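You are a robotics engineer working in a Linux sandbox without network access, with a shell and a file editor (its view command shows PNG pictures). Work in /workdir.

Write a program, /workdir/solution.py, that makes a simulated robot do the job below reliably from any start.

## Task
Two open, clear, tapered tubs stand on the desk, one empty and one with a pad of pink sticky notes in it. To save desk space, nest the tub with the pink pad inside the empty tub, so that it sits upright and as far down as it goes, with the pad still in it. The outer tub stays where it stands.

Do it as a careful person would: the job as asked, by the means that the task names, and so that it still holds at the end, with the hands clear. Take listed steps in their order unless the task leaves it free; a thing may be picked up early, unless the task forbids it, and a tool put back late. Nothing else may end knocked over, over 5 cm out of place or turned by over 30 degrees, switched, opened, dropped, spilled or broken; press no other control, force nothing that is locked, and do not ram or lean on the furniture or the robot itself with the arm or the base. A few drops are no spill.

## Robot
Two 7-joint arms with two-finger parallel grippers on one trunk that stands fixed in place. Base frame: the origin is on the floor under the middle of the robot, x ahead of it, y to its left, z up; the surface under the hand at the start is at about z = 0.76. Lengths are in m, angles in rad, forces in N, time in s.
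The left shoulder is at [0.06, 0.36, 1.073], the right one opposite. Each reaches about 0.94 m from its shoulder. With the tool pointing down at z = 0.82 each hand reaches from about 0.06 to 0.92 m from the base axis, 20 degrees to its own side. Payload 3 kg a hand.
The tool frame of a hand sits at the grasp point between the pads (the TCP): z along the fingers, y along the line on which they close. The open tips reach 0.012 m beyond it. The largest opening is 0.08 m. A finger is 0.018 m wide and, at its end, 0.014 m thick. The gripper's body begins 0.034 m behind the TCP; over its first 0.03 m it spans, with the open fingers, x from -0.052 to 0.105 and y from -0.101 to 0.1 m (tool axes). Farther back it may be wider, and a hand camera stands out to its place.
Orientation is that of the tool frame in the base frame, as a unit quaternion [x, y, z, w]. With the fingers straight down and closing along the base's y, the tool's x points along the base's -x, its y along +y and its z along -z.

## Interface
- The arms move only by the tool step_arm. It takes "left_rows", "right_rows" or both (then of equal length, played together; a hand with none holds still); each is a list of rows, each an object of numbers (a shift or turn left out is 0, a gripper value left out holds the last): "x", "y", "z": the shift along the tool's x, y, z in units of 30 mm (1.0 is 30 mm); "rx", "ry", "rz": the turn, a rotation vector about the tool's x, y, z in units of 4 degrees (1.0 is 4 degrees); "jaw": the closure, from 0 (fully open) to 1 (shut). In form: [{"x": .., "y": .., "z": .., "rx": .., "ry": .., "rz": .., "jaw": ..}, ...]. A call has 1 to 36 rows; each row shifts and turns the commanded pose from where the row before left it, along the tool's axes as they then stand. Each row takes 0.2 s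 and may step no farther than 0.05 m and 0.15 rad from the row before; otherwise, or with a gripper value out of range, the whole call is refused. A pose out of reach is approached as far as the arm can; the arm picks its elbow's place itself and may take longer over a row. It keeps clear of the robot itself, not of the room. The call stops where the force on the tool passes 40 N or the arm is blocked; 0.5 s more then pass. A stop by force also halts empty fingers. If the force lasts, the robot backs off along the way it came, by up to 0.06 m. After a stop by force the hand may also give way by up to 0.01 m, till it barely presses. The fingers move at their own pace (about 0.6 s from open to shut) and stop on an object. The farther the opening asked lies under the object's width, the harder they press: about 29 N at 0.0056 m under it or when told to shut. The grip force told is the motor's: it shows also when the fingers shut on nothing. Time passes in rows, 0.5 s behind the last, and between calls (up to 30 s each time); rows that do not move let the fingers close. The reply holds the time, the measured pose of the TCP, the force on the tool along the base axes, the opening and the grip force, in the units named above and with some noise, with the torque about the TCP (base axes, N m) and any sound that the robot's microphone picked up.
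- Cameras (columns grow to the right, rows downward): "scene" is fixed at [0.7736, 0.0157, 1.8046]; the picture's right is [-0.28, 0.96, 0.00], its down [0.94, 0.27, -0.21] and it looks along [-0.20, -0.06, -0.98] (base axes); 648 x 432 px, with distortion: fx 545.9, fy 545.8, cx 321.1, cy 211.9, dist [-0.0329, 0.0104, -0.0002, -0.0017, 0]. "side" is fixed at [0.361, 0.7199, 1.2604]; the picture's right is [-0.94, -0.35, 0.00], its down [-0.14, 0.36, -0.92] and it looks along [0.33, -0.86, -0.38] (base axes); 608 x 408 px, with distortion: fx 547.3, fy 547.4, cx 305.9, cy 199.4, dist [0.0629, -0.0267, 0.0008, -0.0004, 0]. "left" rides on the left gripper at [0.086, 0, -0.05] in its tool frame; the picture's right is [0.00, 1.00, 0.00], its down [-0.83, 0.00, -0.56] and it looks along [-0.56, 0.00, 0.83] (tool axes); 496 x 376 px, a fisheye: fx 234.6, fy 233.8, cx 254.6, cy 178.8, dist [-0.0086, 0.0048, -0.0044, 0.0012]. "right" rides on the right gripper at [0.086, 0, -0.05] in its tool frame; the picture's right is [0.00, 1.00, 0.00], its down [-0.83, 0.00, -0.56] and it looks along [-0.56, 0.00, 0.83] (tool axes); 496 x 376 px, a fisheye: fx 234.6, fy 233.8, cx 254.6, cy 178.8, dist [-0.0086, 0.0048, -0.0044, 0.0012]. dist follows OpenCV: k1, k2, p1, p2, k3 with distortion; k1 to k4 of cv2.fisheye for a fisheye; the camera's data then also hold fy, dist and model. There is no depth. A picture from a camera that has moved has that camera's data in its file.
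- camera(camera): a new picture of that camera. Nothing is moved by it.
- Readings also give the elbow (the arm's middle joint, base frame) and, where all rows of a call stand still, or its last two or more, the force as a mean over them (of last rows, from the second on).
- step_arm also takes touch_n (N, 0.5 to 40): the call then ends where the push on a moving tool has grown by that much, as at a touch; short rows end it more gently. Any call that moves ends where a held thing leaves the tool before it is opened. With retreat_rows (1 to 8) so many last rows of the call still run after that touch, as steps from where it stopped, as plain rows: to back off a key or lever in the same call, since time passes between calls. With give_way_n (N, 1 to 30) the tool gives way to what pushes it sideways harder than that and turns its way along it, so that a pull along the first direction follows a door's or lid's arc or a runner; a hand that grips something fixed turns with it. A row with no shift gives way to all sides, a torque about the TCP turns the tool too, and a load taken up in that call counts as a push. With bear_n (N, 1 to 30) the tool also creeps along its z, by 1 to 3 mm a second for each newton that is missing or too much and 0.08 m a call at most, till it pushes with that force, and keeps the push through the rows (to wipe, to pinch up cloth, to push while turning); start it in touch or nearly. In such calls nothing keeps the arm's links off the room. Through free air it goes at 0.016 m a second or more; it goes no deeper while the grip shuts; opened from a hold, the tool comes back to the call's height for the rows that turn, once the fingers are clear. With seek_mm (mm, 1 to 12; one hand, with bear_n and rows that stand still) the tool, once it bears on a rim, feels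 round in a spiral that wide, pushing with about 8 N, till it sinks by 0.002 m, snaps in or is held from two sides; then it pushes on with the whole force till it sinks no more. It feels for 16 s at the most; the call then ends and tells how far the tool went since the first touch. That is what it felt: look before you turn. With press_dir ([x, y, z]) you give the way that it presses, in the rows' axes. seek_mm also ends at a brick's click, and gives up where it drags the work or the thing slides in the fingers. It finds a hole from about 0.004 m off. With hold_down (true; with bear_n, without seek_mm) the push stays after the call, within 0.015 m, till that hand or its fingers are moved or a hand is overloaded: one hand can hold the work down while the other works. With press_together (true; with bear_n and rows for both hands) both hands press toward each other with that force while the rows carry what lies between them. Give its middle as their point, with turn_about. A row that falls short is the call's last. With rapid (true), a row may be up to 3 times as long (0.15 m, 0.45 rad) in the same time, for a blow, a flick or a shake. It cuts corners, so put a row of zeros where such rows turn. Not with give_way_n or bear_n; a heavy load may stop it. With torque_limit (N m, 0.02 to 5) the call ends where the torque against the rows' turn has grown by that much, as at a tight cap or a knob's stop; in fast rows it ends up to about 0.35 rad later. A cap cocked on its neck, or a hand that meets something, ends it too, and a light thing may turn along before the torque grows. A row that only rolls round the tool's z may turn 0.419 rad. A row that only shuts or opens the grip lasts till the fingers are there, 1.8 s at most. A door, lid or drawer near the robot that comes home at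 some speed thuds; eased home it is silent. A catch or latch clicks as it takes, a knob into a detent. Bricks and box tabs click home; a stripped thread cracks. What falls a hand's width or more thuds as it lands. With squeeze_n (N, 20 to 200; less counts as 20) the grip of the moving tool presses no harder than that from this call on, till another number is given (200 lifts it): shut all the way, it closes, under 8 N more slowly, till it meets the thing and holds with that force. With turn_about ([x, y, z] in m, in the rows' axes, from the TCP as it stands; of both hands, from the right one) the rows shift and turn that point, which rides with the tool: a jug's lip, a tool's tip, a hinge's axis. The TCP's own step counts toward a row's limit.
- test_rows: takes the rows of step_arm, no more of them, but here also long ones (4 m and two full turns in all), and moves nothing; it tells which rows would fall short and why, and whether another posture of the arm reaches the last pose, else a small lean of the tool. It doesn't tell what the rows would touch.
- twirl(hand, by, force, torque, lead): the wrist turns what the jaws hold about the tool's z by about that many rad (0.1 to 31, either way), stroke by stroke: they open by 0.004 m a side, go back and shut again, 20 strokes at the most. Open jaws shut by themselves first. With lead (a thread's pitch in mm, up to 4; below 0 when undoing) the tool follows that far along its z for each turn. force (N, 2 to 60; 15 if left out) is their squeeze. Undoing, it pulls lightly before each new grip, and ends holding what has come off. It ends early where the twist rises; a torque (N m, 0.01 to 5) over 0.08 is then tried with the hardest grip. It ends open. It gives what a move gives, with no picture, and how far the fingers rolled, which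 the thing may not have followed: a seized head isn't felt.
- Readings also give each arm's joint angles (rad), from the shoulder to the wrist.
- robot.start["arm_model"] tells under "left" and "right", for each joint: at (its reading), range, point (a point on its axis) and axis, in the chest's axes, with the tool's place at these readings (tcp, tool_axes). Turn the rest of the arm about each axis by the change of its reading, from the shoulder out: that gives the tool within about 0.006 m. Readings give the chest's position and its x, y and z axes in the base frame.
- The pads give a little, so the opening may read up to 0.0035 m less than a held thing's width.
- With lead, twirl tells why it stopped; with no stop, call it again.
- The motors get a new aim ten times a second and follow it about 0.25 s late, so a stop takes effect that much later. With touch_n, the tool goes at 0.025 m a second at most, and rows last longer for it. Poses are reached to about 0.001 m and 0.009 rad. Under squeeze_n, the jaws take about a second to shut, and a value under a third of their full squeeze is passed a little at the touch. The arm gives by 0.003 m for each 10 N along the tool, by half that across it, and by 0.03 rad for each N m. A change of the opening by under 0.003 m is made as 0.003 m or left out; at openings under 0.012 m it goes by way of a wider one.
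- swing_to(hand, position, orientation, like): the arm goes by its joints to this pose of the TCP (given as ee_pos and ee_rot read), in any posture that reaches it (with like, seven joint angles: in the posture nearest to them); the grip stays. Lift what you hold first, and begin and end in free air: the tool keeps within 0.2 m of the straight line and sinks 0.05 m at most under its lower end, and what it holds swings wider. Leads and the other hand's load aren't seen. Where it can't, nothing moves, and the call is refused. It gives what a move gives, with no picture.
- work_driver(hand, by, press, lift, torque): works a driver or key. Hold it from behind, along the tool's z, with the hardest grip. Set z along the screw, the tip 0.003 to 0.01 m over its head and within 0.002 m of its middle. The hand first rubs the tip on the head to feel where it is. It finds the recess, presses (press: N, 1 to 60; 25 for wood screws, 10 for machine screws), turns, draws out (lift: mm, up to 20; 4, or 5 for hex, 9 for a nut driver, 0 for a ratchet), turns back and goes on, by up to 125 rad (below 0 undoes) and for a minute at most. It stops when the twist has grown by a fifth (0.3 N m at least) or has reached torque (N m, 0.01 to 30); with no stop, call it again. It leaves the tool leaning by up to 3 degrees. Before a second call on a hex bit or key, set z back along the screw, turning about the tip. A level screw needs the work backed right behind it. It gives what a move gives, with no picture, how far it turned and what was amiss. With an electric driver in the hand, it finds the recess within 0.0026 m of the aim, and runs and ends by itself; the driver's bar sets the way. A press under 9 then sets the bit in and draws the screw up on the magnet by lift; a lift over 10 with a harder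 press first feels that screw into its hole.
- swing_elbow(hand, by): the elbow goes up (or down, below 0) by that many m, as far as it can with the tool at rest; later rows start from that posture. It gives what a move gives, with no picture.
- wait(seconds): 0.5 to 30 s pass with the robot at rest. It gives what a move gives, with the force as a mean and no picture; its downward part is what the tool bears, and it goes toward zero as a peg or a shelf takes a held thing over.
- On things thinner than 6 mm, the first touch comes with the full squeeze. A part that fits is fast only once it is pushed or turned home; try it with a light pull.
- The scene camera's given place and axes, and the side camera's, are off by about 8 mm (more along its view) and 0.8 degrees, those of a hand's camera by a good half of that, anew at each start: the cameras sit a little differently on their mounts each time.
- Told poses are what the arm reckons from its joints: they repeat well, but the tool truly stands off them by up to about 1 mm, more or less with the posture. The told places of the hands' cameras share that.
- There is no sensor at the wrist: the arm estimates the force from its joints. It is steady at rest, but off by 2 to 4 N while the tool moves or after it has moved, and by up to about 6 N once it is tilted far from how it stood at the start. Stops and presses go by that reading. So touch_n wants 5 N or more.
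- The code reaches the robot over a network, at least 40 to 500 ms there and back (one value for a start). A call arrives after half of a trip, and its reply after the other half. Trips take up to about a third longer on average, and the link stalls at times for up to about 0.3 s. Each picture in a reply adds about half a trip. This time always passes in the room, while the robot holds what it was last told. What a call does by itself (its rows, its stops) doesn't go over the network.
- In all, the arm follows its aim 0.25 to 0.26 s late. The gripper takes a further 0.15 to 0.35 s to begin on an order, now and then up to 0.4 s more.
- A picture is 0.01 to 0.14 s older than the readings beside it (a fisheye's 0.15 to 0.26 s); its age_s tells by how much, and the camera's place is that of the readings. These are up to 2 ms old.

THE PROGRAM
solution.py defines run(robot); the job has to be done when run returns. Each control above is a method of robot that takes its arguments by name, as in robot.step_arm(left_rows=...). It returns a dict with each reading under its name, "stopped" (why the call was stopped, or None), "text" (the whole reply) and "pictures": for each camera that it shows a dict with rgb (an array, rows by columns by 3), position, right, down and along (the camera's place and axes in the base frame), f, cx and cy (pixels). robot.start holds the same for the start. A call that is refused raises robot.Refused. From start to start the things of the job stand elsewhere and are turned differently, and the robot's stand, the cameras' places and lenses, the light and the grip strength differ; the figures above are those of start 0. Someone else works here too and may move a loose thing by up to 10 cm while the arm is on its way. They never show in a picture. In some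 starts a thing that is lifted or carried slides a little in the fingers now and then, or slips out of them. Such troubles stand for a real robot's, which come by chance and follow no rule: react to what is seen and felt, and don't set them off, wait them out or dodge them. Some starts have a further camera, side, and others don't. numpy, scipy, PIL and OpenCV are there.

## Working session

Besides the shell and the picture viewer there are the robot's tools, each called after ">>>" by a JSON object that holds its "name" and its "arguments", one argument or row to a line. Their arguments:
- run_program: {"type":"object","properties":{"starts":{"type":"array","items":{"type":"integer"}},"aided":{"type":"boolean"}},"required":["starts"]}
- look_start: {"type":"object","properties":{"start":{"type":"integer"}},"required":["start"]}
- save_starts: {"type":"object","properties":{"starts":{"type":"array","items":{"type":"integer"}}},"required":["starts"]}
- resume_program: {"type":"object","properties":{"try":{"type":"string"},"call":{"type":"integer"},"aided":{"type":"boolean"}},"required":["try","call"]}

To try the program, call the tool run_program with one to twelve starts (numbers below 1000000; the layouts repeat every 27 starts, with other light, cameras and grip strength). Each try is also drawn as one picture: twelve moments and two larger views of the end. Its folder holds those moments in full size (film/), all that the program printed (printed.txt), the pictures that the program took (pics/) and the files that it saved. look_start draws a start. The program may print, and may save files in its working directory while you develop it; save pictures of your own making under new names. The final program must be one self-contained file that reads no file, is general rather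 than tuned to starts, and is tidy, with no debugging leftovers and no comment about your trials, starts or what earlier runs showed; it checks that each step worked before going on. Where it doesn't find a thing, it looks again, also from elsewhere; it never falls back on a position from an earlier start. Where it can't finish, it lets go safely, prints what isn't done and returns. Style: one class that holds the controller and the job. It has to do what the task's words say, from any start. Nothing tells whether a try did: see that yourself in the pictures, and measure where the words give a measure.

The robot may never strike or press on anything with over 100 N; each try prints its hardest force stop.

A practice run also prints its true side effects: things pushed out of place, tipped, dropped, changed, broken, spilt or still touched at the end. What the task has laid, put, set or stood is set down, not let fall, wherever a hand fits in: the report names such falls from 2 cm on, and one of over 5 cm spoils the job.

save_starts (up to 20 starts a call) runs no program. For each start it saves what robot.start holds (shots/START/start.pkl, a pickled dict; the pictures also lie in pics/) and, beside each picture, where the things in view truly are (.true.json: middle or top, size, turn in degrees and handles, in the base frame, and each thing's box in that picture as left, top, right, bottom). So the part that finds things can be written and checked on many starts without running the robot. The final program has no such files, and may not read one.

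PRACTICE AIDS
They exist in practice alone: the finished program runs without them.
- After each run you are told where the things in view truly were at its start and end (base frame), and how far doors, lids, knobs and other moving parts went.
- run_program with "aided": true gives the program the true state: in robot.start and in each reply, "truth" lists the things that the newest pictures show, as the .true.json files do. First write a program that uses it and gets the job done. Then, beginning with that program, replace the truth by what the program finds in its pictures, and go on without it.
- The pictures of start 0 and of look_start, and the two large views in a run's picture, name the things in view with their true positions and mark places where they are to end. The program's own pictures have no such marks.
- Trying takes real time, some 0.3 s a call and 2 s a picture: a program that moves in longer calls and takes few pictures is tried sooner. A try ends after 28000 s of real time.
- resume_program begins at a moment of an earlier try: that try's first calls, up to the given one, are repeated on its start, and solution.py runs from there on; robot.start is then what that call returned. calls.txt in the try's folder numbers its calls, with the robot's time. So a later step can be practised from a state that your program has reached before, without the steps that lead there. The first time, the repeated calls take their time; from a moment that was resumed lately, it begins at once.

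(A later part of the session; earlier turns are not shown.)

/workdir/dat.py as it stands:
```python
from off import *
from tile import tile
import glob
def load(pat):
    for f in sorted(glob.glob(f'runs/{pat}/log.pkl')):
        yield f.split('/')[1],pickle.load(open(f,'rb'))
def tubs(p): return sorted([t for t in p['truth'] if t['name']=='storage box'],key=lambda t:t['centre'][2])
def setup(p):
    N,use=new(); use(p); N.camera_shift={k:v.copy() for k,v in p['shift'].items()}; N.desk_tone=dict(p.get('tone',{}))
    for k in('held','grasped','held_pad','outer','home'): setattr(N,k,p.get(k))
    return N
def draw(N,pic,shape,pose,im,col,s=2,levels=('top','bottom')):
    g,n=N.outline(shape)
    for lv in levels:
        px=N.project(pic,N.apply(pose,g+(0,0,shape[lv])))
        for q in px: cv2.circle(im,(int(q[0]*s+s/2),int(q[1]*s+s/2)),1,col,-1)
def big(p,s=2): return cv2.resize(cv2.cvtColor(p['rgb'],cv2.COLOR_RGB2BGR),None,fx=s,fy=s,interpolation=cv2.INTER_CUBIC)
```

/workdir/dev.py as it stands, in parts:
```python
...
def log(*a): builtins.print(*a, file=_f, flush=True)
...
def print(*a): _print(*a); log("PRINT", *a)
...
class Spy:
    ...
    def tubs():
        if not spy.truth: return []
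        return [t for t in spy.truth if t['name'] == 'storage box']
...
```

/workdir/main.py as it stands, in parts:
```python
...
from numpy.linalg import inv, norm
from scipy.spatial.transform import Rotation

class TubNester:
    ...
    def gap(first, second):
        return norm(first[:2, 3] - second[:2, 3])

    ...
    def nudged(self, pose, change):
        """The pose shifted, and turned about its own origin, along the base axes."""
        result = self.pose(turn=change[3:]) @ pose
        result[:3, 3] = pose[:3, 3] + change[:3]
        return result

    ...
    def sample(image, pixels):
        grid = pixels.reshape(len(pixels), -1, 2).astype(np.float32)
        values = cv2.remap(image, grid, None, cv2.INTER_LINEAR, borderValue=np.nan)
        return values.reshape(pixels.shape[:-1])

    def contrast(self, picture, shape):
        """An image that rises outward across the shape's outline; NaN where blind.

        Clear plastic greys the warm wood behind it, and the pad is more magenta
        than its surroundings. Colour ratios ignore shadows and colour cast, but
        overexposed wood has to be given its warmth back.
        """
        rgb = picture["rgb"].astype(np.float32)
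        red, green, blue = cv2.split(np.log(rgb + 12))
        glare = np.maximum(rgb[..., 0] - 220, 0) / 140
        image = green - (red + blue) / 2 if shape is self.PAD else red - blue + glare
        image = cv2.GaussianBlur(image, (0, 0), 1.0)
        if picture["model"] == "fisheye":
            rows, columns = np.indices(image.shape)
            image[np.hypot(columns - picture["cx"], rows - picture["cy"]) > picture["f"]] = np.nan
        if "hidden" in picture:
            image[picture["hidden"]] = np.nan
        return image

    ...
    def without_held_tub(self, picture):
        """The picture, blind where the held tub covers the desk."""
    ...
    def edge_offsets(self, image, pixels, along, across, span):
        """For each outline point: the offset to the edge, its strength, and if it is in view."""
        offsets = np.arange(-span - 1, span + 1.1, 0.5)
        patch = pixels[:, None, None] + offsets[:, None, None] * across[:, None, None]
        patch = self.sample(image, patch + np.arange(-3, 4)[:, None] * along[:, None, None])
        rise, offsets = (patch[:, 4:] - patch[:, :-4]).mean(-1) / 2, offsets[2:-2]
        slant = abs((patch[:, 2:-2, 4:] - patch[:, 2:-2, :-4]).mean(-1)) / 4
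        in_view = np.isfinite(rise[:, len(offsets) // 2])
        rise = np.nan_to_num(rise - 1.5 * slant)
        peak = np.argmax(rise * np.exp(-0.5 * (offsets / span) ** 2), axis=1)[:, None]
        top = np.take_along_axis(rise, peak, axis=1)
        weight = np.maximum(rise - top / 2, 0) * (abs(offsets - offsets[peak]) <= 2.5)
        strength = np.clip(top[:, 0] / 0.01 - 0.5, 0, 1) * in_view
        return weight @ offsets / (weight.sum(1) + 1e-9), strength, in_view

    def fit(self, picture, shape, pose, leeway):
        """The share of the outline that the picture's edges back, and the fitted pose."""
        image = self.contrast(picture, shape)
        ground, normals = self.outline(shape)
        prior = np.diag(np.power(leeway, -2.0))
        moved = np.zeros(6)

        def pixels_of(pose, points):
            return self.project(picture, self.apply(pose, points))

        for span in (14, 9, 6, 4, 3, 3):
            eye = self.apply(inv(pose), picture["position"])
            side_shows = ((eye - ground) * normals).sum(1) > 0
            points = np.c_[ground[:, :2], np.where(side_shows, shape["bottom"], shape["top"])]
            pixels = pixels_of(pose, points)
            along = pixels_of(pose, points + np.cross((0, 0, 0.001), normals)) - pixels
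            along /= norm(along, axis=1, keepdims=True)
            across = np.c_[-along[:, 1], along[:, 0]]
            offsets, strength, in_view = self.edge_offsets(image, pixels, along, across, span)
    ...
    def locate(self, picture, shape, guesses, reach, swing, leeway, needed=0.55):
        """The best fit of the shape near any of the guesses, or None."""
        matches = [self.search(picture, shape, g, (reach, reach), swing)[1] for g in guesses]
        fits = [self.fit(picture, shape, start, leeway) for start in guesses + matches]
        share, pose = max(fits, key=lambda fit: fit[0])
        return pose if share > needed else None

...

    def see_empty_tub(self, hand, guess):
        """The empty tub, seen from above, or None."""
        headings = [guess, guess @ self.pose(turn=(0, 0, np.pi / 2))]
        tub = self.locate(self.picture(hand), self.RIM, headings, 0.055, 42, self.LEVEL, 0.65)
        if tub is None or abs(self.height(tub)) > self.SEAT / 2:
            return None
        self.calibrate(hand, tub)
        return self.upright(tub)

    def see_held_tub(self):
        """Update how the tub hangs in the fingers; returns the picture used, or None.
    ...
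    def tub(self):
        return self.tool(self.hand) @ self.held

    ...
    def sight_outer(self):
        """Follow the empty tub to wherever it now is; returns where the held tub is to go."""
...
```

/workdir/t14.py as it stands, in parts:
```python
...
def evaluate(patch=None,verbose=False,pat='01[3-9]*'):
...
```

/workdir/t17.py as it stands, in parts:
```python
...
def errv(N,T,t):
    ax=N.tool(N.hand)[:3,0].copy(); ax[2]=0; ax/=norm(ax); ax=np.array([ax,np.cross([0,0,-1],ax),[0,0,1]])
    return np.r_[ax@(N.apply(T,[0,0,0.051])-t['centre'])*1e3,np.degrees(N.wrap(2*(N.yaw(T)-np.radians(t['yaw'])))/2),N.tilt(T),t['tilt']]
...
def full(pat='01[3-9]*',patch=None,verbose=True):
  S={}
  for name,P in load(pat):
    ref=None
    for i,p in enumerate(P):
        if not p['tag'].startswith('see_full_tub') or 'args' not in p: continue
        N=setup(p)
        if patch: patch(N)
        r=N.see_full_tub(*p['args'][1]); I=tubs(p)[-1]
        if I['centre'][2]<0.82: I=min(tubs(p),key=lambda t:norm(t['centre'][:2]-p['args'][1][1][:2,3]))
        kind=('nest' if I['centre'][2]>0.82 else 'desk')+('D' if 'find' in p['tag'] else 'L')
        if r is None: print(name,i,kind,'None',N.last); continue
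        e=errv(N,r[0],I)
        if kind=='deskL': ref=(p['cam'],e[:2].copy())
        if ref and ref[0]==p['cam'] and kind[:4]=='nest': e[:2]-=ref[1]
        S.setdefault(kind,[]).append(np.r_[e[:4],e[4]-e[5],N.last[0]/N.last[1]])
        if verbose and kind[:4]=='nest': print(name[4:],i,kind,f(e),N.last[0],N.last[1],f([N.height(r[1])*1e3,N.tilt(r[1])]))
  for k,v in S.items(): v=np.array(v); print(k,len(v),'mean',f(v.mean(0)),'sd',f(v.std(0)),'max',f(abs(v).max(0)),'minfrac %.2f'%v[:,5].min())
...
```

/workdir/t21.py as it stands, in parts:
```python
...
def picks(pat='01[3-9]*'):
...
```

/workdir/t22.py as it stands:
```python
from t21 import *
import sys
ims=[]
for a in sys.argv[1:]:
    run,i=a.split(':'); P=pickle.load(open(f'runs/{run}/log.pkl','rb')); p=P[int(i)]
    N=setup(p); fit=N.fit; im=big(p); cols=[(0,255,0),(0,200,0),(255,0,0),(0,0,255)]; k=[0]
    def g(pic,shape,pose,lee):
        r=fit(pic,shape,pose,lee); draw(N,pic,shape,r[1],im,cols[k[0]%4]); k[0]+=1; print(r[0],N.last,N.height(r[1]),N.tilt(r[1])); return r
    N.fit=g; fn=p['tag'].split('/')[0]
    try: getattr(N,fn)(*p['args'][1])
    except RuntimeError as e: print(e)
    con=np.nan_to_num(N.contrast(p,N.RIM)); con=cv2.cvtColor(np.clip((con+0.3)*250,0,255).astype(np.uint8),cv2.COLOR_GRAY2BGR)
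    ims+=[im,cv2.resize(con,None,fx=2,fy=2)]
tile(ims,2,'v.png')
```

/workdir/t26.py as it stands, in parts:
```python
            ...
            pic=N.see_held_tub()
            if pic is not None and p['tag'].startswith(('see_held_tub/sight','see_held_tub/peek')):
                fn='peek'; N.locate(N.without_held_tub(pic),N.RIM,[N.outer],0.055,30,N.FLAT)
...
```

View /workdir/v.png

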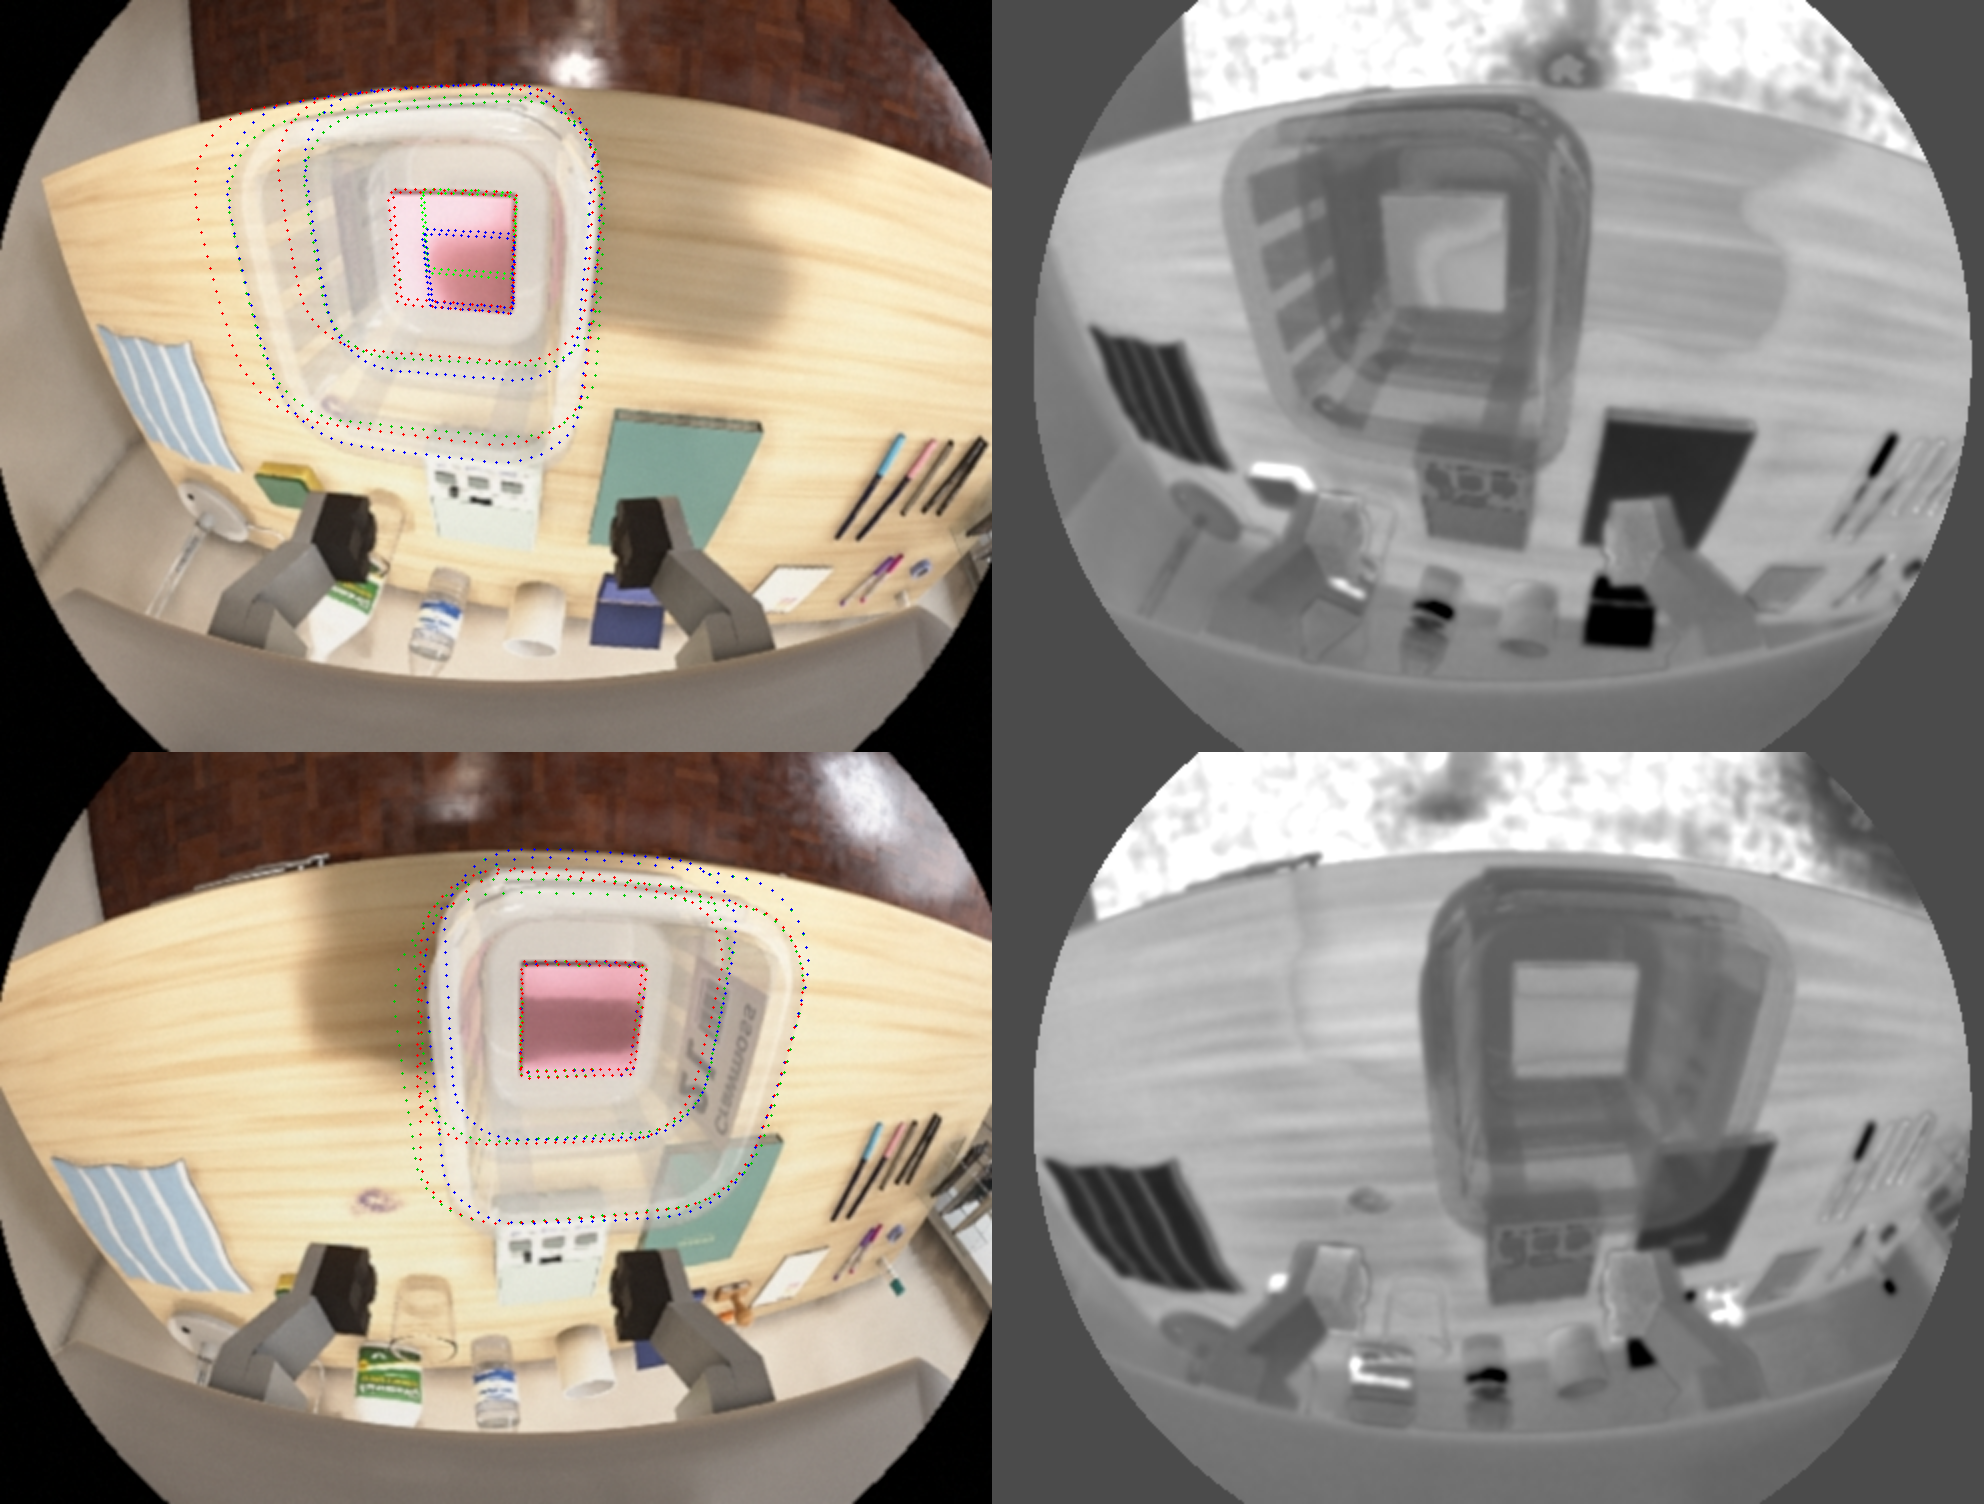

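```bash
cd /workdir && python t22.py 018_start43:3 018_start43:6 2>&1 | tail -20; cat t14.py | head -40
```

```text
0.21875 (21, np.int64(96), np.float64(8.803353600142076)) -0.01677070906512368 0.10137982527323013
0.4166666666666667 (40, np.int64(96), np.float64(6.704326158961601)) 0.026917262456619295 0.09156221153586414
0.3645833333333333 (35, np.int64(96), np.float64(13.056046386873744)) -0.002503881142688291 0.022376742932773894
0.3958333333333333 (38, np.int64(96), np.float64(12.131889021122772)) 0.02147567041597742 0.035236539246398364
0.8125 (78, np.int64(96), np.float64(34.03280788228314)) -0.004361412110781893 0.19578607597932146
0.4895833333333333 (47, np.int64(96), np.float64(16.242803815698288)) -0.03170098896685547 0.055603447063759616
0.8125 (78, np.int64(96), np.float64(34.03280788228314)) -0.004362874978229958 0.196860158437983
0.5208333333333334 (50, np.int64(96), np.float64(18.10036139470971)) 0.0036702200397092932 0.06523614933578951
from dat import *
import sys,importlib
np.set_printoptions(precision=1,suppress=True,linewidth=190)
def evaluate(patch=None,verbose=False,pat='01[3-9]*'):
    rows=[]
    for name,P in load(pat):
        out=[]
        first=None; prev=None
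        for p in P:
            if p['tag'].startswith('pick_up') and P[P.index(p) if 0 else [id(x) for x in P].index(id(p))-1]['tag'].startswith('see_full'): npick=1 if first is None else 2; first=p
            if not p['tag'].startswith('see_held') or npick>1: continue
            N=setup(p)
            if patch: patch(N)
            if prev is not None: N.held_pad=prev
            try: ok=N.see_held_tub(); prev=N.held_pad
            except RuntimeError: ok=None
            if ok is None: out.append('FAIL'); rows.append([np.nan]*5); continue
            I=tubs(p)[-1]; T=N.tub(); d=inv(N.grasped)@N.held; tv=np.degrees(N.turn_of(d)); tool=N.tool(N.hand)
            tv=N.grasped[:3,:3]@tv
            dz=(N.apply(T,[0,0,0.051])[2]-I['centre'][2])*1e3
            rows.append([dz,N.tilt(T)-I['tilt'],tv[0],tv[1],p['read'][N.hand+'_grip_width']*1e3])
            out.append(f'{dz:4.1f}/{tv[0]:4.1f}/{tv[1]:4.1f}')
        if verbose: print(name[4:].ljust(8),' '.join(o.rjust(15) for o in out[:8]))
    R=np.array(rows); ok=np.isfinite(R[:,0]); R=R[ok]; S=R[R[:,4]<3.8]
    print(f'n {len(rows)} fail {(~ok).sum()} dz {R[:,0].mean():.1f}±{R[:,0].std():.1f} droop {S[:,2].mean():.2f}±{S[:,2].std():.2f} max {abs(S[:,2]).max():.1f} pitch {S[:,3].mean():.2f}±{S[:,3].std():.2f} max {abs(S[:,3]).max():.1f}')
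if __name__=='__main__':
    evaluate(verbose=True)
```

View /workdir/v.png

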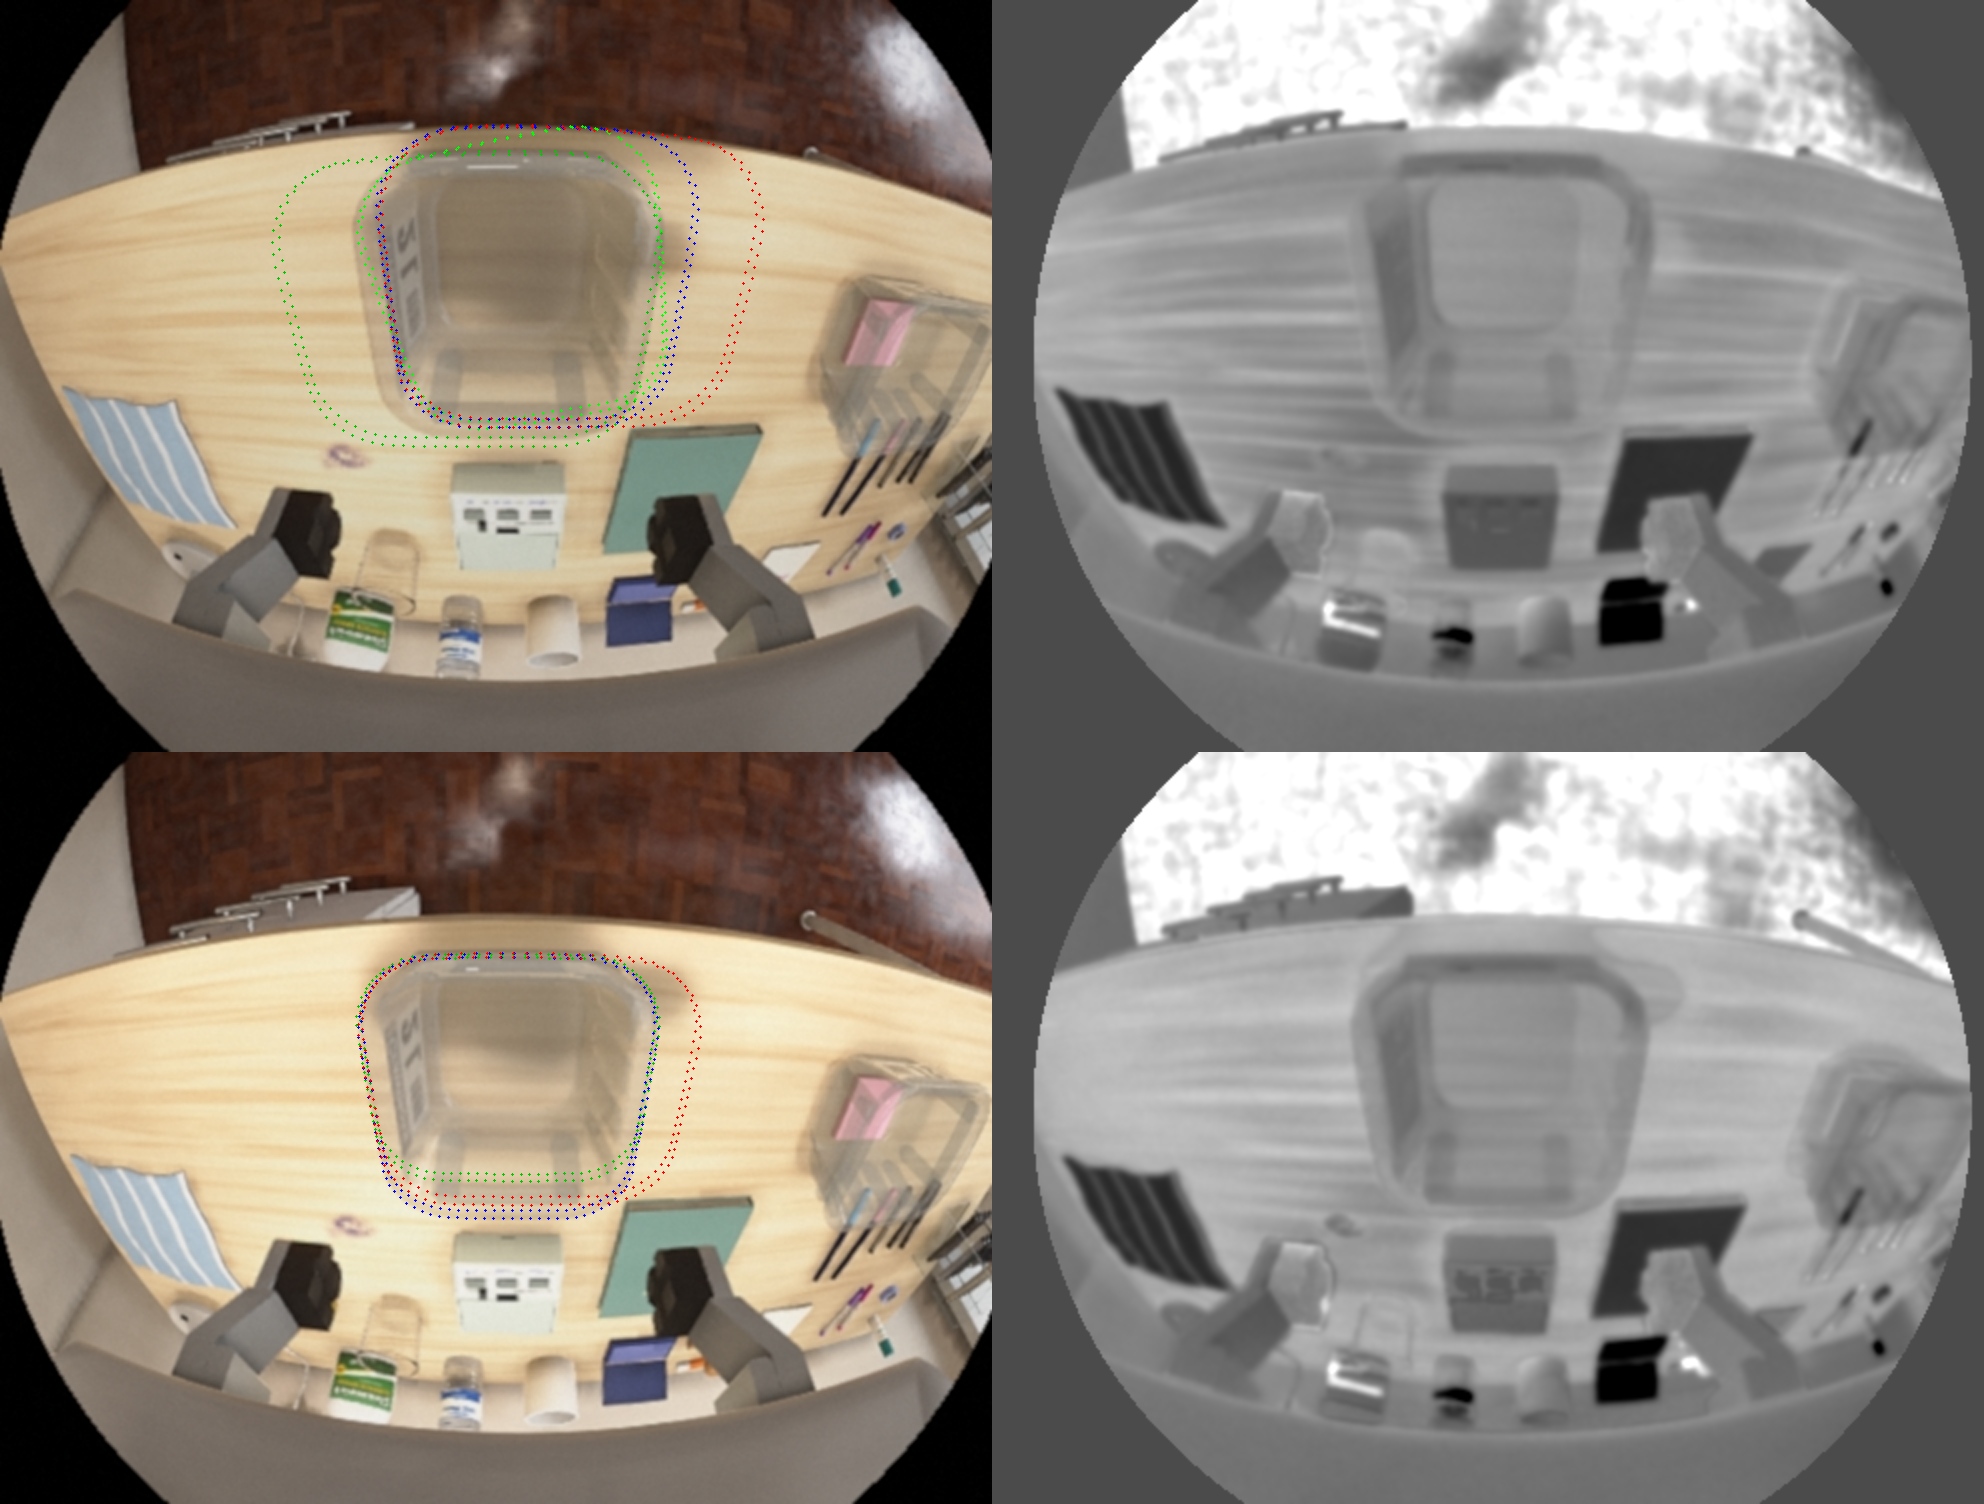

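```bash
cd /workdir && nproc && cat > t27.py <<'EOF'
from t17 import *
import sys, multiprocessing as mp, importlib
cv2.setNumThreads(1)
VAR={}
def one(job):
    fpath,var=job
    name=fpath.split('/')[1][1:]; P=pickle.load(open(fpath,'rb')); out=[]; ref=None
    import variants
    for i,p in enumerate(P[:22]):
        if 'args' not in p or p['cam']=='scene': continue
        fn=p['tag'].split('/')[0]
        N=setup(p); getattr(variants,var)(N); fit=N.fit; sh=[]
        def g(*a,**k): r=fit(*a,**k); sh.append((a[1] is N.PAD,r[0])); return r
        N.fit=g; T=tubs(p)
        if fn in('see_full_tub','see_empty_tub'):
            I=T[-1]
            if I['centre'][2]>0.89 or I['tilt']>5: continue
            if I['centre'][2]<0.82: I=min(T,key=lambda t:norm(t['centre'][:2]-p['args'][1][1][:2,3]))
            if norm(I['centre'][:2]-p['args'][1][1][:2,3])>0.06: continue
            r=getattr(N,fn)(*p['args'][1])
            kind=('empty' if 'empty' in fn else 'nest' if I['centre'][2]>0.82 else 'desk')+('D' if 'find' in p['tag'] else 'L')
            e=None if r is None else errv(N,r,I)
            if e is not None:
                if kind=='deskL': ref=(p['cam'],e[:2].copy())
                if kind[:4]=='nest': e[:2]=e[:2]-ref[1] if ref and ref[0]==p['cam'] and kind=='nestL' else 0
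                e=np.r_[e[:4],e[4]-e[5]]
        elif p['tag'].startswith(('see_held_tub/sight','see_held_tub/peek')):
            kind='peek'; pic=N.see_held_tub(); r=N.locate(N.without_held_tub(pic),N.RIM,[N.outer],0.055,30,N.FLAT)
            if N.gap(N.outer,tT(N,T[0]))>0.05: continue
            e=None if r is None else errv(N,r,T[0])-np.r_[errv(N,N.tub(),T[1])[:2],0,0,0,0]
            if e is not None: e=np.r_[e[:4],0]
        else: continue
        out.append((kind,name,i,e,max([s for k,s in sh if not k],default=0)))
    return out
if __name__=='__main__':
  files=sorted(glob.glob('runs/01[3-5]*/log.pkl')+glob.glob('runs/01[89]*/log.pkl')+glob.glob('runs/02*/log.pkl'))
  for var in sys.argv[1:]:
    with mp.Pool(mp.cpu_count()) as pool: R=sum(pool.map(one,[(f_,var) for f_ in files]),[])
    print('==',var)
    for k in ('emptyD','deskD','deskL','peek','nestL','nestD'):
        r=[x for x in R if x[0]==k]; E=np.array([x[3] for x in r if x[3] is not None])
        print(k.ljust(6),len(r),'sd',f(E.std(0)),'max',f(abs(E).max(0)),'low',[(round(float(x[4]),2),x[1].replace('_start',':'),x[2]) for x in sorted(r,key=lambda x:x[4])[:3]],'None',sum(x[3] is None for x in r))
EOF
cat > variants.py <<'EOF'
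import numpy as np,cv2,types
def base(N): pass
def capped(cap):
    def edge_offsets(self, image, pixels, along, across, span):
        offsets = np.arange(-span - 1, span + 1.1, 0.5)
        patch = pixels[:, None, None] + offsets[:, None, None] * across[:, None, None]
        patch = self.sample(image, patch + np.arange(-3, 4)[:, None] * along[:, None, None])
        rise, offsets = (patch[:, 4:] - patch[:, :-4]).mean(-1) / 2, offsets[2:-2]
        slant = abs((patch[:, 2:-2, 4:] - patch[:, 2:-2, :-4]).mean(-1)) / 4
        in_view = np.isfinite(rise[:, len(offsets) // 2])
        rise = np.nan_to_num(rise - 1.5 * slant)
        crest = np.pad((rise[:,1:-1]>=rise[:,2:])&(rise[:,1:-1]>=rise[:,:-2]),((0,0),(1,1)),constant_values=True)
        peak = np.argmax(crest*np.tanh(rise/cap) * np.exp(-0.5 * (offsets / span) ** 2), axis=1)[:, None]
        top = np.take_along_axis(rise, peak, axis=1)
        weight = np.maximum(rise - top / 2, 0) * (abs(offsets - offsets[peak]) <= 2.5)
        strength = np.clip(top[:, 0] / 0.01 - 0.5, 0, 1) * in_view
        return weight @ offsets / (weight.sum(1) + 1e-9), strength, in_view
    def f(N): N.edge_offsets=types.MethodType(edge_offsets,N)
    return f
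cap2=capped(0.02); cap4=capped(0.04)
def dark(th):
    def f(N):
        c=N.contrast
        def contrast(pic,shape):
            im=c(pic,shape)
            if shape is not N.PAD:
                g=cv2.GaussianBlur(pic['rgb'][...,1].astype(np.float32),(0,0),1.0)
                m=cv2.dilate((g<th*np.percentile(g,90)).astype(np.uint8),np.ones((5,5),np.uint8))
                im[m>0]=np.nan
            return im
        N.contrast=contrast
    return f
dark3=dark(0.3)
EOF
time python t27.py base cap2 cap4 dark3
```

```text
2
== base
emptyD 36 sd [  5.6   3.5   0.0   0.4   0.0] max [ 13.0   7.5   0.0   1.0   0.0] low [(0.42, '18:43', 3), (0.75, '14:7', 3), (0.77, '18:45', 3)] None 1
deskD  35 sd [  4.8   4.5   0.0   0.4   0.0] max [ 12.9  10.9   0.0   1.4   0.0] low [(0.76, '18:49', 1), (0.81, '14:5', 1), (0.82, '15:33', 1)] None 0
deskL  34 sd [  5.5   3.5   0.0   0.3   0.0] max [ 13.3   8.1   0.0   0.7   0.0] low [(0.78, '18:48', 4), (0.79, '15:28', 4), (0.8, '14:19', 4)] None 0
peek   48 sd [  3.1   2.2   0.2   0.6   0.0] max [ 11.5  12.8   0.8   2.0   0.0] low [(0.72, '14:20', 9), (0.73, '15:26', 9), (0.76, '15:27', 21)] None 0
nestL  35 sd [  1.5   1.0   1.5   0.5   0.7] max [  6.7   4.0   5.0   1.3   2.5] low [(0.54, '18:43', 16), (0.67, '14:4', 12), (0.67, '18:43', 15)] None 1
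nestD  4 sd [  0.0   0.0   1.7   0.3   0.5] max [  0.0   0.0   3.3   0.7   1.5] low [(0.61, '18:43', 18), (0.72, '14:4', 17), (0.79, '14:23', 14)] None 0
== cap2
emptyD 36 sd [  5.6   3.5   0.0   0.4   0.0] max [ 12.9   7.5   0.0   1.0   0.0] low [(0.46, '18:43', 3), (0.75, '14:7', 3), (0.77, '18:45', 3)] None 1
deskD  35 sd [  4.8   4.5   0.0   0.4   0.0] max [ 12.8  10.9   0.0   1.4   0.0] low [(0.73, '18:49', 1), (0.81, '14:5', 1), (0.82, '18:45', 1)] None 0
deskL  34 sd [  5.5   3.5   0.0   0.3   0.0] max [ 13.3   8.1   0.0   0.7   0.0] low [(0.78, '15:33', 4), (0.78, '18:48', 4), (0.79, '15:28', 4)] None 0
peek   48 sd [  3.1   2.2   0.2   0.6   0.0] max [ 11.5  12.8   0.8   2.0   0.0] low [(0.72, '14:20', 9), (0.73, '15:26', 9), (0.76, '15:27', 21)] None 0
nestL  35 sd [  1.0   0.8   1.2   0.5   0.6] max [  2.4   2.2   3.4   1.3   1.1] low [(0.67, '14:4', 12), (0.67, '18:43', 16), (0.69, '14:23', 12)] None 0
nestD  4 sd [  0.0   0.0   1.7   0.3   0.5] max [  0.0   0.0   3.3   0.7   1.6] low [(0.6, '18:43', 18), (0.72, '14:4', 17), (0.79, '14:23', 14)] None 0
== cap4
emptyD 36 sd [  5.6   3.5   0.0   0.4   0.0] max [ 13.0   7.5   0.0   1.0   0.0] low [(0.42, '18:43', 3), (0.75, '14:7', 3), (0.77, '18:45', 3)] None 1
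deskD  35 sd [  4.8   4.5   0.0   0.4   0.0] max [ 12.8  10.9   0.0   1.3   0.0] low [(0.74, '18:49', 1), (0.81, '14:5', 1), (0.82, '18:45', 1)] None 0
deskL  34 sd [  5.5   3.5   0.0   0.3   0.0] max [ 13.3   8.0   0.0   0.7   0.0] low [(0.78, '15:33', 4), (0.78, '18:48', 4), (0.79, '15:28', 4)] None 0
peek   48 sd [  3.1   2.2   0.2   0.6   0.0] max [ 11.5  12.8   0.8   2.0   0.0] low [(0.72, '14:20', 9), (0.73, '15:26', 9), (0.76, '15:27', 21)] None 0
nestL  35 sd [  0.9   0.8   1.2   0.5   0.6] max [  2.4   2.2   3.3   1.3   1.1] low [(0.67, '14:4', 12), (0.67, '18:43', 16), (0.69, '14:23', 12)] None 0
nestD  4 sd [  0.0   0.0   1.7   0.3   0.5] max [  0.0   0.0   3.3   0.7   1.6] low [(0.6, '18:43', 18), (0.72, '14:4', 17), (0.79, '14:23', 14)] None 0
== dark3
emptyD 36 sd [  5.5   3.5   0.0   0.4   0.0] max [ 13.0   7.5   0.0   0.9   0.0] low [(0.46, '18:43', 3), (0.75, '14:7', 3), (0.77, '18:45', 3)] None 1
deskD  35 sd [  4.8   4.5   0.0   0.4   0.0] max [ 12.9  10.9   0.0   1.4   0.0] low [(0.76, '18:49', 1), (0.81, '14:5', 1), (0.82, '15:33', 1)] None 0
deskL  34 sd [  5.6   3.5   0.0   0.3   0.0] max [ 13.5   7.8   0.0   0.6   0.0] low [(0.78, '18:48', 4), (0.8, '15:33', 4), (0.8, '14:19', 4)] None 0
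peek   48 sd [  3.8   3.0   0.1   1.0   0.0] max [ 11.1  12.5   0.4   3.1   0.0] low [(0.0, '14:23', 9), (0.0, '15:12', 9), (0.0, '15:12', 12)] None 13
nestL  35 sd [  1.1   0.8   1.1   0.5   0.6] max [  2.2   1.7   3.4   1.2   1.3] low [(0.67, '14:4', 12), (0.67, '18:43', 16), (0.68, '14:23', 12)] None 0
nestD  4 sd [  0.0   0.0   1.7   0.3   0.4] max [  0.0   0.0   3.5   0.7   1.4] low [(0.61, '18:43', 18), (0.78, '14:4', 17), (0.79, '14:23', 14)] None 0
real	1m38.858s
user	2m56.110s
sys	0m8.802s
```

```bash
cd /workdir && cat >> variants.py <<'EOF'
import inspect,textwrap,main
def edit(N,name,*pairs):
    src=textwrap.dedent(inspect.getsource(getattr(main.TubNester,name)))
    for a,b in zip(pairs[::2],pairs[1::2]):
        assert a in src,a; src=src.replace(a,b)
    d={}; exec(src,vars(main),d); setattr(N,name,types.MethodType(d[name],N))
def s9(N): cap4(N); edit(N,'fit','(14, 9, 6, 4, 3, 3)','(9, 6, 4, 3, 3, 3)')
def s6(N): cap4(N); edit(N,'fit','(14, 9, 6, 4, 3, 3)','(6, 6, 4, 3, 3, 3)')
def gl200(N): cap4(N); edit(N,'contrast','- 220, 0) / 140','- 200, 0) / 200')
def gl180(N): cap4(N); edit(N,'contrast','- 220, 0) / 140','- 180, 0) / 280')
EOF
time python t27.py s9 s6 gl200 gl180
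```

```text
== s9
emptyD 36 sd [  5.6   3.5   0.0   0.4   0.0] max [ 13.0   7.5   0.0   1.0   0.0] low [(0.41, '18:43', 3), (0.75, '14:7', 3), (0.77, '18:45', 3)] None 1
deskD  35 sd [  4.8   4.5   0.0   0.4   0.0] max [ 12.8  10.9   0.0   1.4   0.0] low [(0.76, '18:49', 1), (0.81, '14:5', 1), (0.82, '18:45', 1)] None 0
deskL  34 sd [  5.5   3.5   0.0   0.3   0.0] max [ 13.3   8.0   0.0   0.7   0.0] low [(0.78, '15:28', 4), (0.78, '18:48', 4), (0.79, '15:33', 4)] None 0
peek   48 sd [  3.1   2.2   0.2   0.6   0.0] max [ 11.5  12.8   0.8   2.0   0.0] low [(0.72, '14:20', 9), (0.73, '15:26', 9), (0.76, '15:27', 21)] None 0
nestL  35 sd [  0.9   0.8   1.2   0.5   0.6] max [  2.4   2.2   3.3   1.3   1.2] low [(0.68, '14:4', 12), (0.69, '14:23', 12), (0.69, '14:4', 13)] None 0
nestD  4 sd [  0.0   0.0   1.7   0.3   0.5] max [  0.0   0.0   3.3   0.7   1.5] low [(0.6, '18:43', 18), (0.72, '14:4', 17), (0.79, '14:23', 14)] None 0
== s6
emptyD 36 sd [  5.6   3.5   0.0   0.4   0.0] max [ 12.9   7.5   0.0   1.0   0.0] low [(0.41, '18:43', 3), (0.75, '14:7', 3), (0.77, '18:45', 3)] None 1
deskD  35 sd [  4.8   4.5   0.0   0.4   0.0] max [ 12.8  10.9   0.0   1.4   0.0] low [(0.74, '18:49', 1), (0.82, '14:5', 1), (0.82, '18:45', 1)] None 0
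deskL  34 sd [  5.5   3.5   0.0   0.3   0.0] max [ 13.3   8.1   0.0   0.7   0.0] low [(0.78, '15:28', 4), (0.78, '15:33', 4), (0.78, '18:48', 4)] None 0
peek   48 sd [  3.1   2.2   0.2   0.6   0.0] max [ 11.5  12.8   0.8   2.0   0.0] low [(0.72, '14:20', 9), (0.73, '15:26', 9), (0.76, '15:27', 21)] None 0
nestL  35 sd [  0.9   0.8   1.2   0.5   0.6] max [  2.4   2.2   3.3   1.3   1.2] low [(0.68, '14:4', 12), (0.69, '14:23', 12), (0.69, '14:4', 13)] None 0
nestD  4 sd [  0.0   0.0   1.7   0.3   0.5] max [  0.0   0.0   3.3   0.7   1.5] low [(0.6, '18:43', 18), (0.72, '14:4', 17), (0.79, '14:23', 14)] None 0
== gl200
emptyD 36 sd [  6.1   3.4   0.0   0.4   0.0] max [ 13.3   7.3   0.0   0.9   0.0] low [(0.72, '18:45', 3), (0.75, '18:43', 6), (0.77, '14:7', 3)] None 0
deskD  35 sd [  4.9   4.5   0.0   0.3   0.0] max [ 12.5  10.9   0.0   0.8   0.0] low [(0.75, '18:49', 1), (0.83, '14:5', 1), (0.84, '14:15', 1)] None 0
deskL  34 sd [  5.5   3.5   0.0   0.3   0.0] max [ 13.2   7.9   0.0   0.6   0.0] low [(0.7, '15:28', 4), (0.78, '15:33', 4), (0.79, '18:48', 4)] None 0
peek   48 sd [  3.1   2.3   0.2   0.6   0.0] max [ 11.3  13.0   0.8   2.0   0.0] low [(0.71, '14:11', 9), (0.72, '14:20', 9), (0.73, '15:26', 9)] None 0
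nestL  35 sd [  1.0   1.4   3.0  14.8   0.7] max [  2.5   6.7  16.0  88.9   1.8] low [(0.62, '18:43', 16), (0.7, '14:23', 12), (0.71, '14:13', 12)] None 0
nestD  4 sd [  0.0   0.0   1.5   0.3   0.3] max [  0.0   0.0   2.8   0.5   1.2] low [(0.55, '18:43', 18), (0.79, '14:4', 17), (0.8, '14:23', 14)] None 0
== gl180
emptyD 36 sd [  6.1   3.5   0.0   0.4   0.0] max [ 13.4   7.4   0.0   0.9   0.0] low [(0.6, '15:29', 3), (0.72, '18:43', 6), (0.73, '18:45', 3)] None 1
deskD  35 sd [  4.9   4.5   0.0   0.3   0.0] max [ 12.5  10.6   0.0   1.0   0.0] low [(0.77, '18:45', 1), (0.82, '18:49', 1), (0.86, '14:11', 1)] None 0
deskL  34 sd [  5.7   3.5   0.5   0.3   1.2] max [ 12.7   7.4   2.9   0.6   6.9] low [(0.55, '15:28', 4), (0.77, '18:48', 4), (0.78, '15:33', 4)] None 0
peek   48 sd [  3.2   2.2   0.2   0.6   0.0] max [ 11.6  12.8   0.8   2.0   0.0] low [(0.69, '14:11', 9), (0.72, '14:20', 9), (0.74, '15:27', 21)] None 0
nestL  35 sd [  1.2   1.4   2.9  14.8   0.6] max [  3.8   6.8  16.0  88.7   1.6] low [(0.55, '18:43', 16), (0.66, '18:43', 15), (0.69, '14:23', 12)] None 0
nestD  4 sd [  0.0   0.0   2.1   0.3   0.7] max [  0.0   0.0   4.5   0.5   1.9] low [(0.56, '18:43', 18), (0.77, '14:4', 17), (0.8, '14:23', 14)] None 0
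real	1m41.382s
user	2m57.458s
sys	0m7.280s
```

```bash
cd /workdir && python - <<'EOF'
s=open('main.py').read()
old='''        peak = np.argmax(rise * np.exp(-0.5 * (offsets / span) ** 2), axis=1)[:, None]
'''
new='''        crests = np.tanh(rise / 0.04) * (rise == maximum_filter1d(rise, 3))
        peak = np.argmax(crests * np.exp(-0.5 * (offsets / span) ** 2), axis=1)[:, None]
'''
assert old in s
s=s.replace(old,new).replace("from scipy.spatial","from scipy.ndimage import maximum_filter1d\nfrom scipy.spatial")
open('main.py','w').write(s)
EOF
python t27.py base; python - <<'EOF'
import sys; sys.path.insert(0,'/workdir')
import os; os.chdir('/workdir')
from t21 import *
evaluate(pat='01[3458]*'); picks('01[3458]*')
EOF
cat > x2.py <<'EOF'
def perturb(TESTS):
    rng=np.random.default_rng(); todo=set(TESTS); T=TubNester; T.ATTEMPTS=9
    def once(k):
        if k in todo: todo.discard(k); log('PERTURB',k); return True
    def off(N,d=None):
        a=rng.uniform(0,7); d=d or rng.uniform(0.07,0.1); log('  by',round(d*np.cos(a),3),round(d*np.sin(a),3)); return np.array([d*np.cos(a),d*np.sin(a),0,0,0,rng.uniform(-.4,.4)])
    tr,pu,ins,cg,isn=T.transfer,T.pick_up,T.insert,T.choose_grip,T.is_nested
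    def transfer(N,g): return tr(N,N.nudged(g,off(N)) if once('B') else g)
    def pick_up(N,tub,grip):
        if once('C'): o=off(N); o[5]=0; tub=N.nudged(tub,o); N.pad=N.nudged(N.pad,o)
        pu(N,tub,grip)
        if once('A'): N.outer=N.nudged(N.outer,off(N))
    def insert(N):
        if once('E'): N.sight_outer(); raise RuntimeError('test')
        r=ins(N)
        if r and once('F'): N.deny=True
        return r
    def choose_grip(N,*a): return None if once('D') else cg(N,*a)
    def is_nested(N,t): return isn(N,t) and not getattr(N,'deny',False)
    def pick2(N,*a): N.deny=False; pick_up(N,*a)
    T.transfer,T.pick_up,T.insert,T.choose_grip,T.is_nested=transfer,pick2,insert,choose_grip,is_nested
EOF
(cat main.py dev.py x2.py; echo "perturb('ABC')") > solution.py
```

```text
== base
emptyD 36 sd [  5.6   3.5   0.0   0.4   0.0] max [ 13.0   7.5   0.0   1.0   0.0] low [(0.42, '18:43', 3), (0.75, '14:7', 3), (0.77, '18:45', 3)] None 1
deskD  35 sd [  4.8   4.5   0.0   0.4   0.0] max [ 12.8  10.9   0.0   1.3   0.0] low [(0.74, '18:49', 1), (0.81, '14:5', 1), (0.82, '18:45', 1)] None 0
deskL  34 sd [  5.5   3.5   0.0   0.3   0.0] max [ 13.3   8.0   0.0   0.7   0.0] low [(0.78, '15:33', 4), (0.78, '18:48', 4), (0.79, '15:28', 4)] None 0
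peek   48 sd [  3.1   2.2   0.2   0.6   0.0] max [ 11.5  12.8   0.8   2.0   0.0] low [(0.72, '14:20', 9), (0.73, '15:26', 9), (0.76, '15:27', 21)] None 0
nestL  35 sd [  0.9   0.8   1.2   0.5   0.6] max [  2.4   2.2   3.3   1.3   1.1] low [(0.67, '14:4', 12), (0.67, '18:43', 16), (0.69, '14:23', 12)] None 0
nestD  4 sd [  0.0   0.0   1.7   0.3   0.5] max [  0.0   0.0   3.3   0.7   1.6] low [(0.6, '18:43', 18), (0.72, '14:4', 17), (0.79, '14:23', 14)] None 0
n 159 fail 0 dz -0.6±0.8 droop -0.21±0.79 max 2.7 pitch -0.30±0.73 max 2.1
pad gaps at pick 46 [  1.4   1.2   3.0] [  3.4   3.0   8.3]
```

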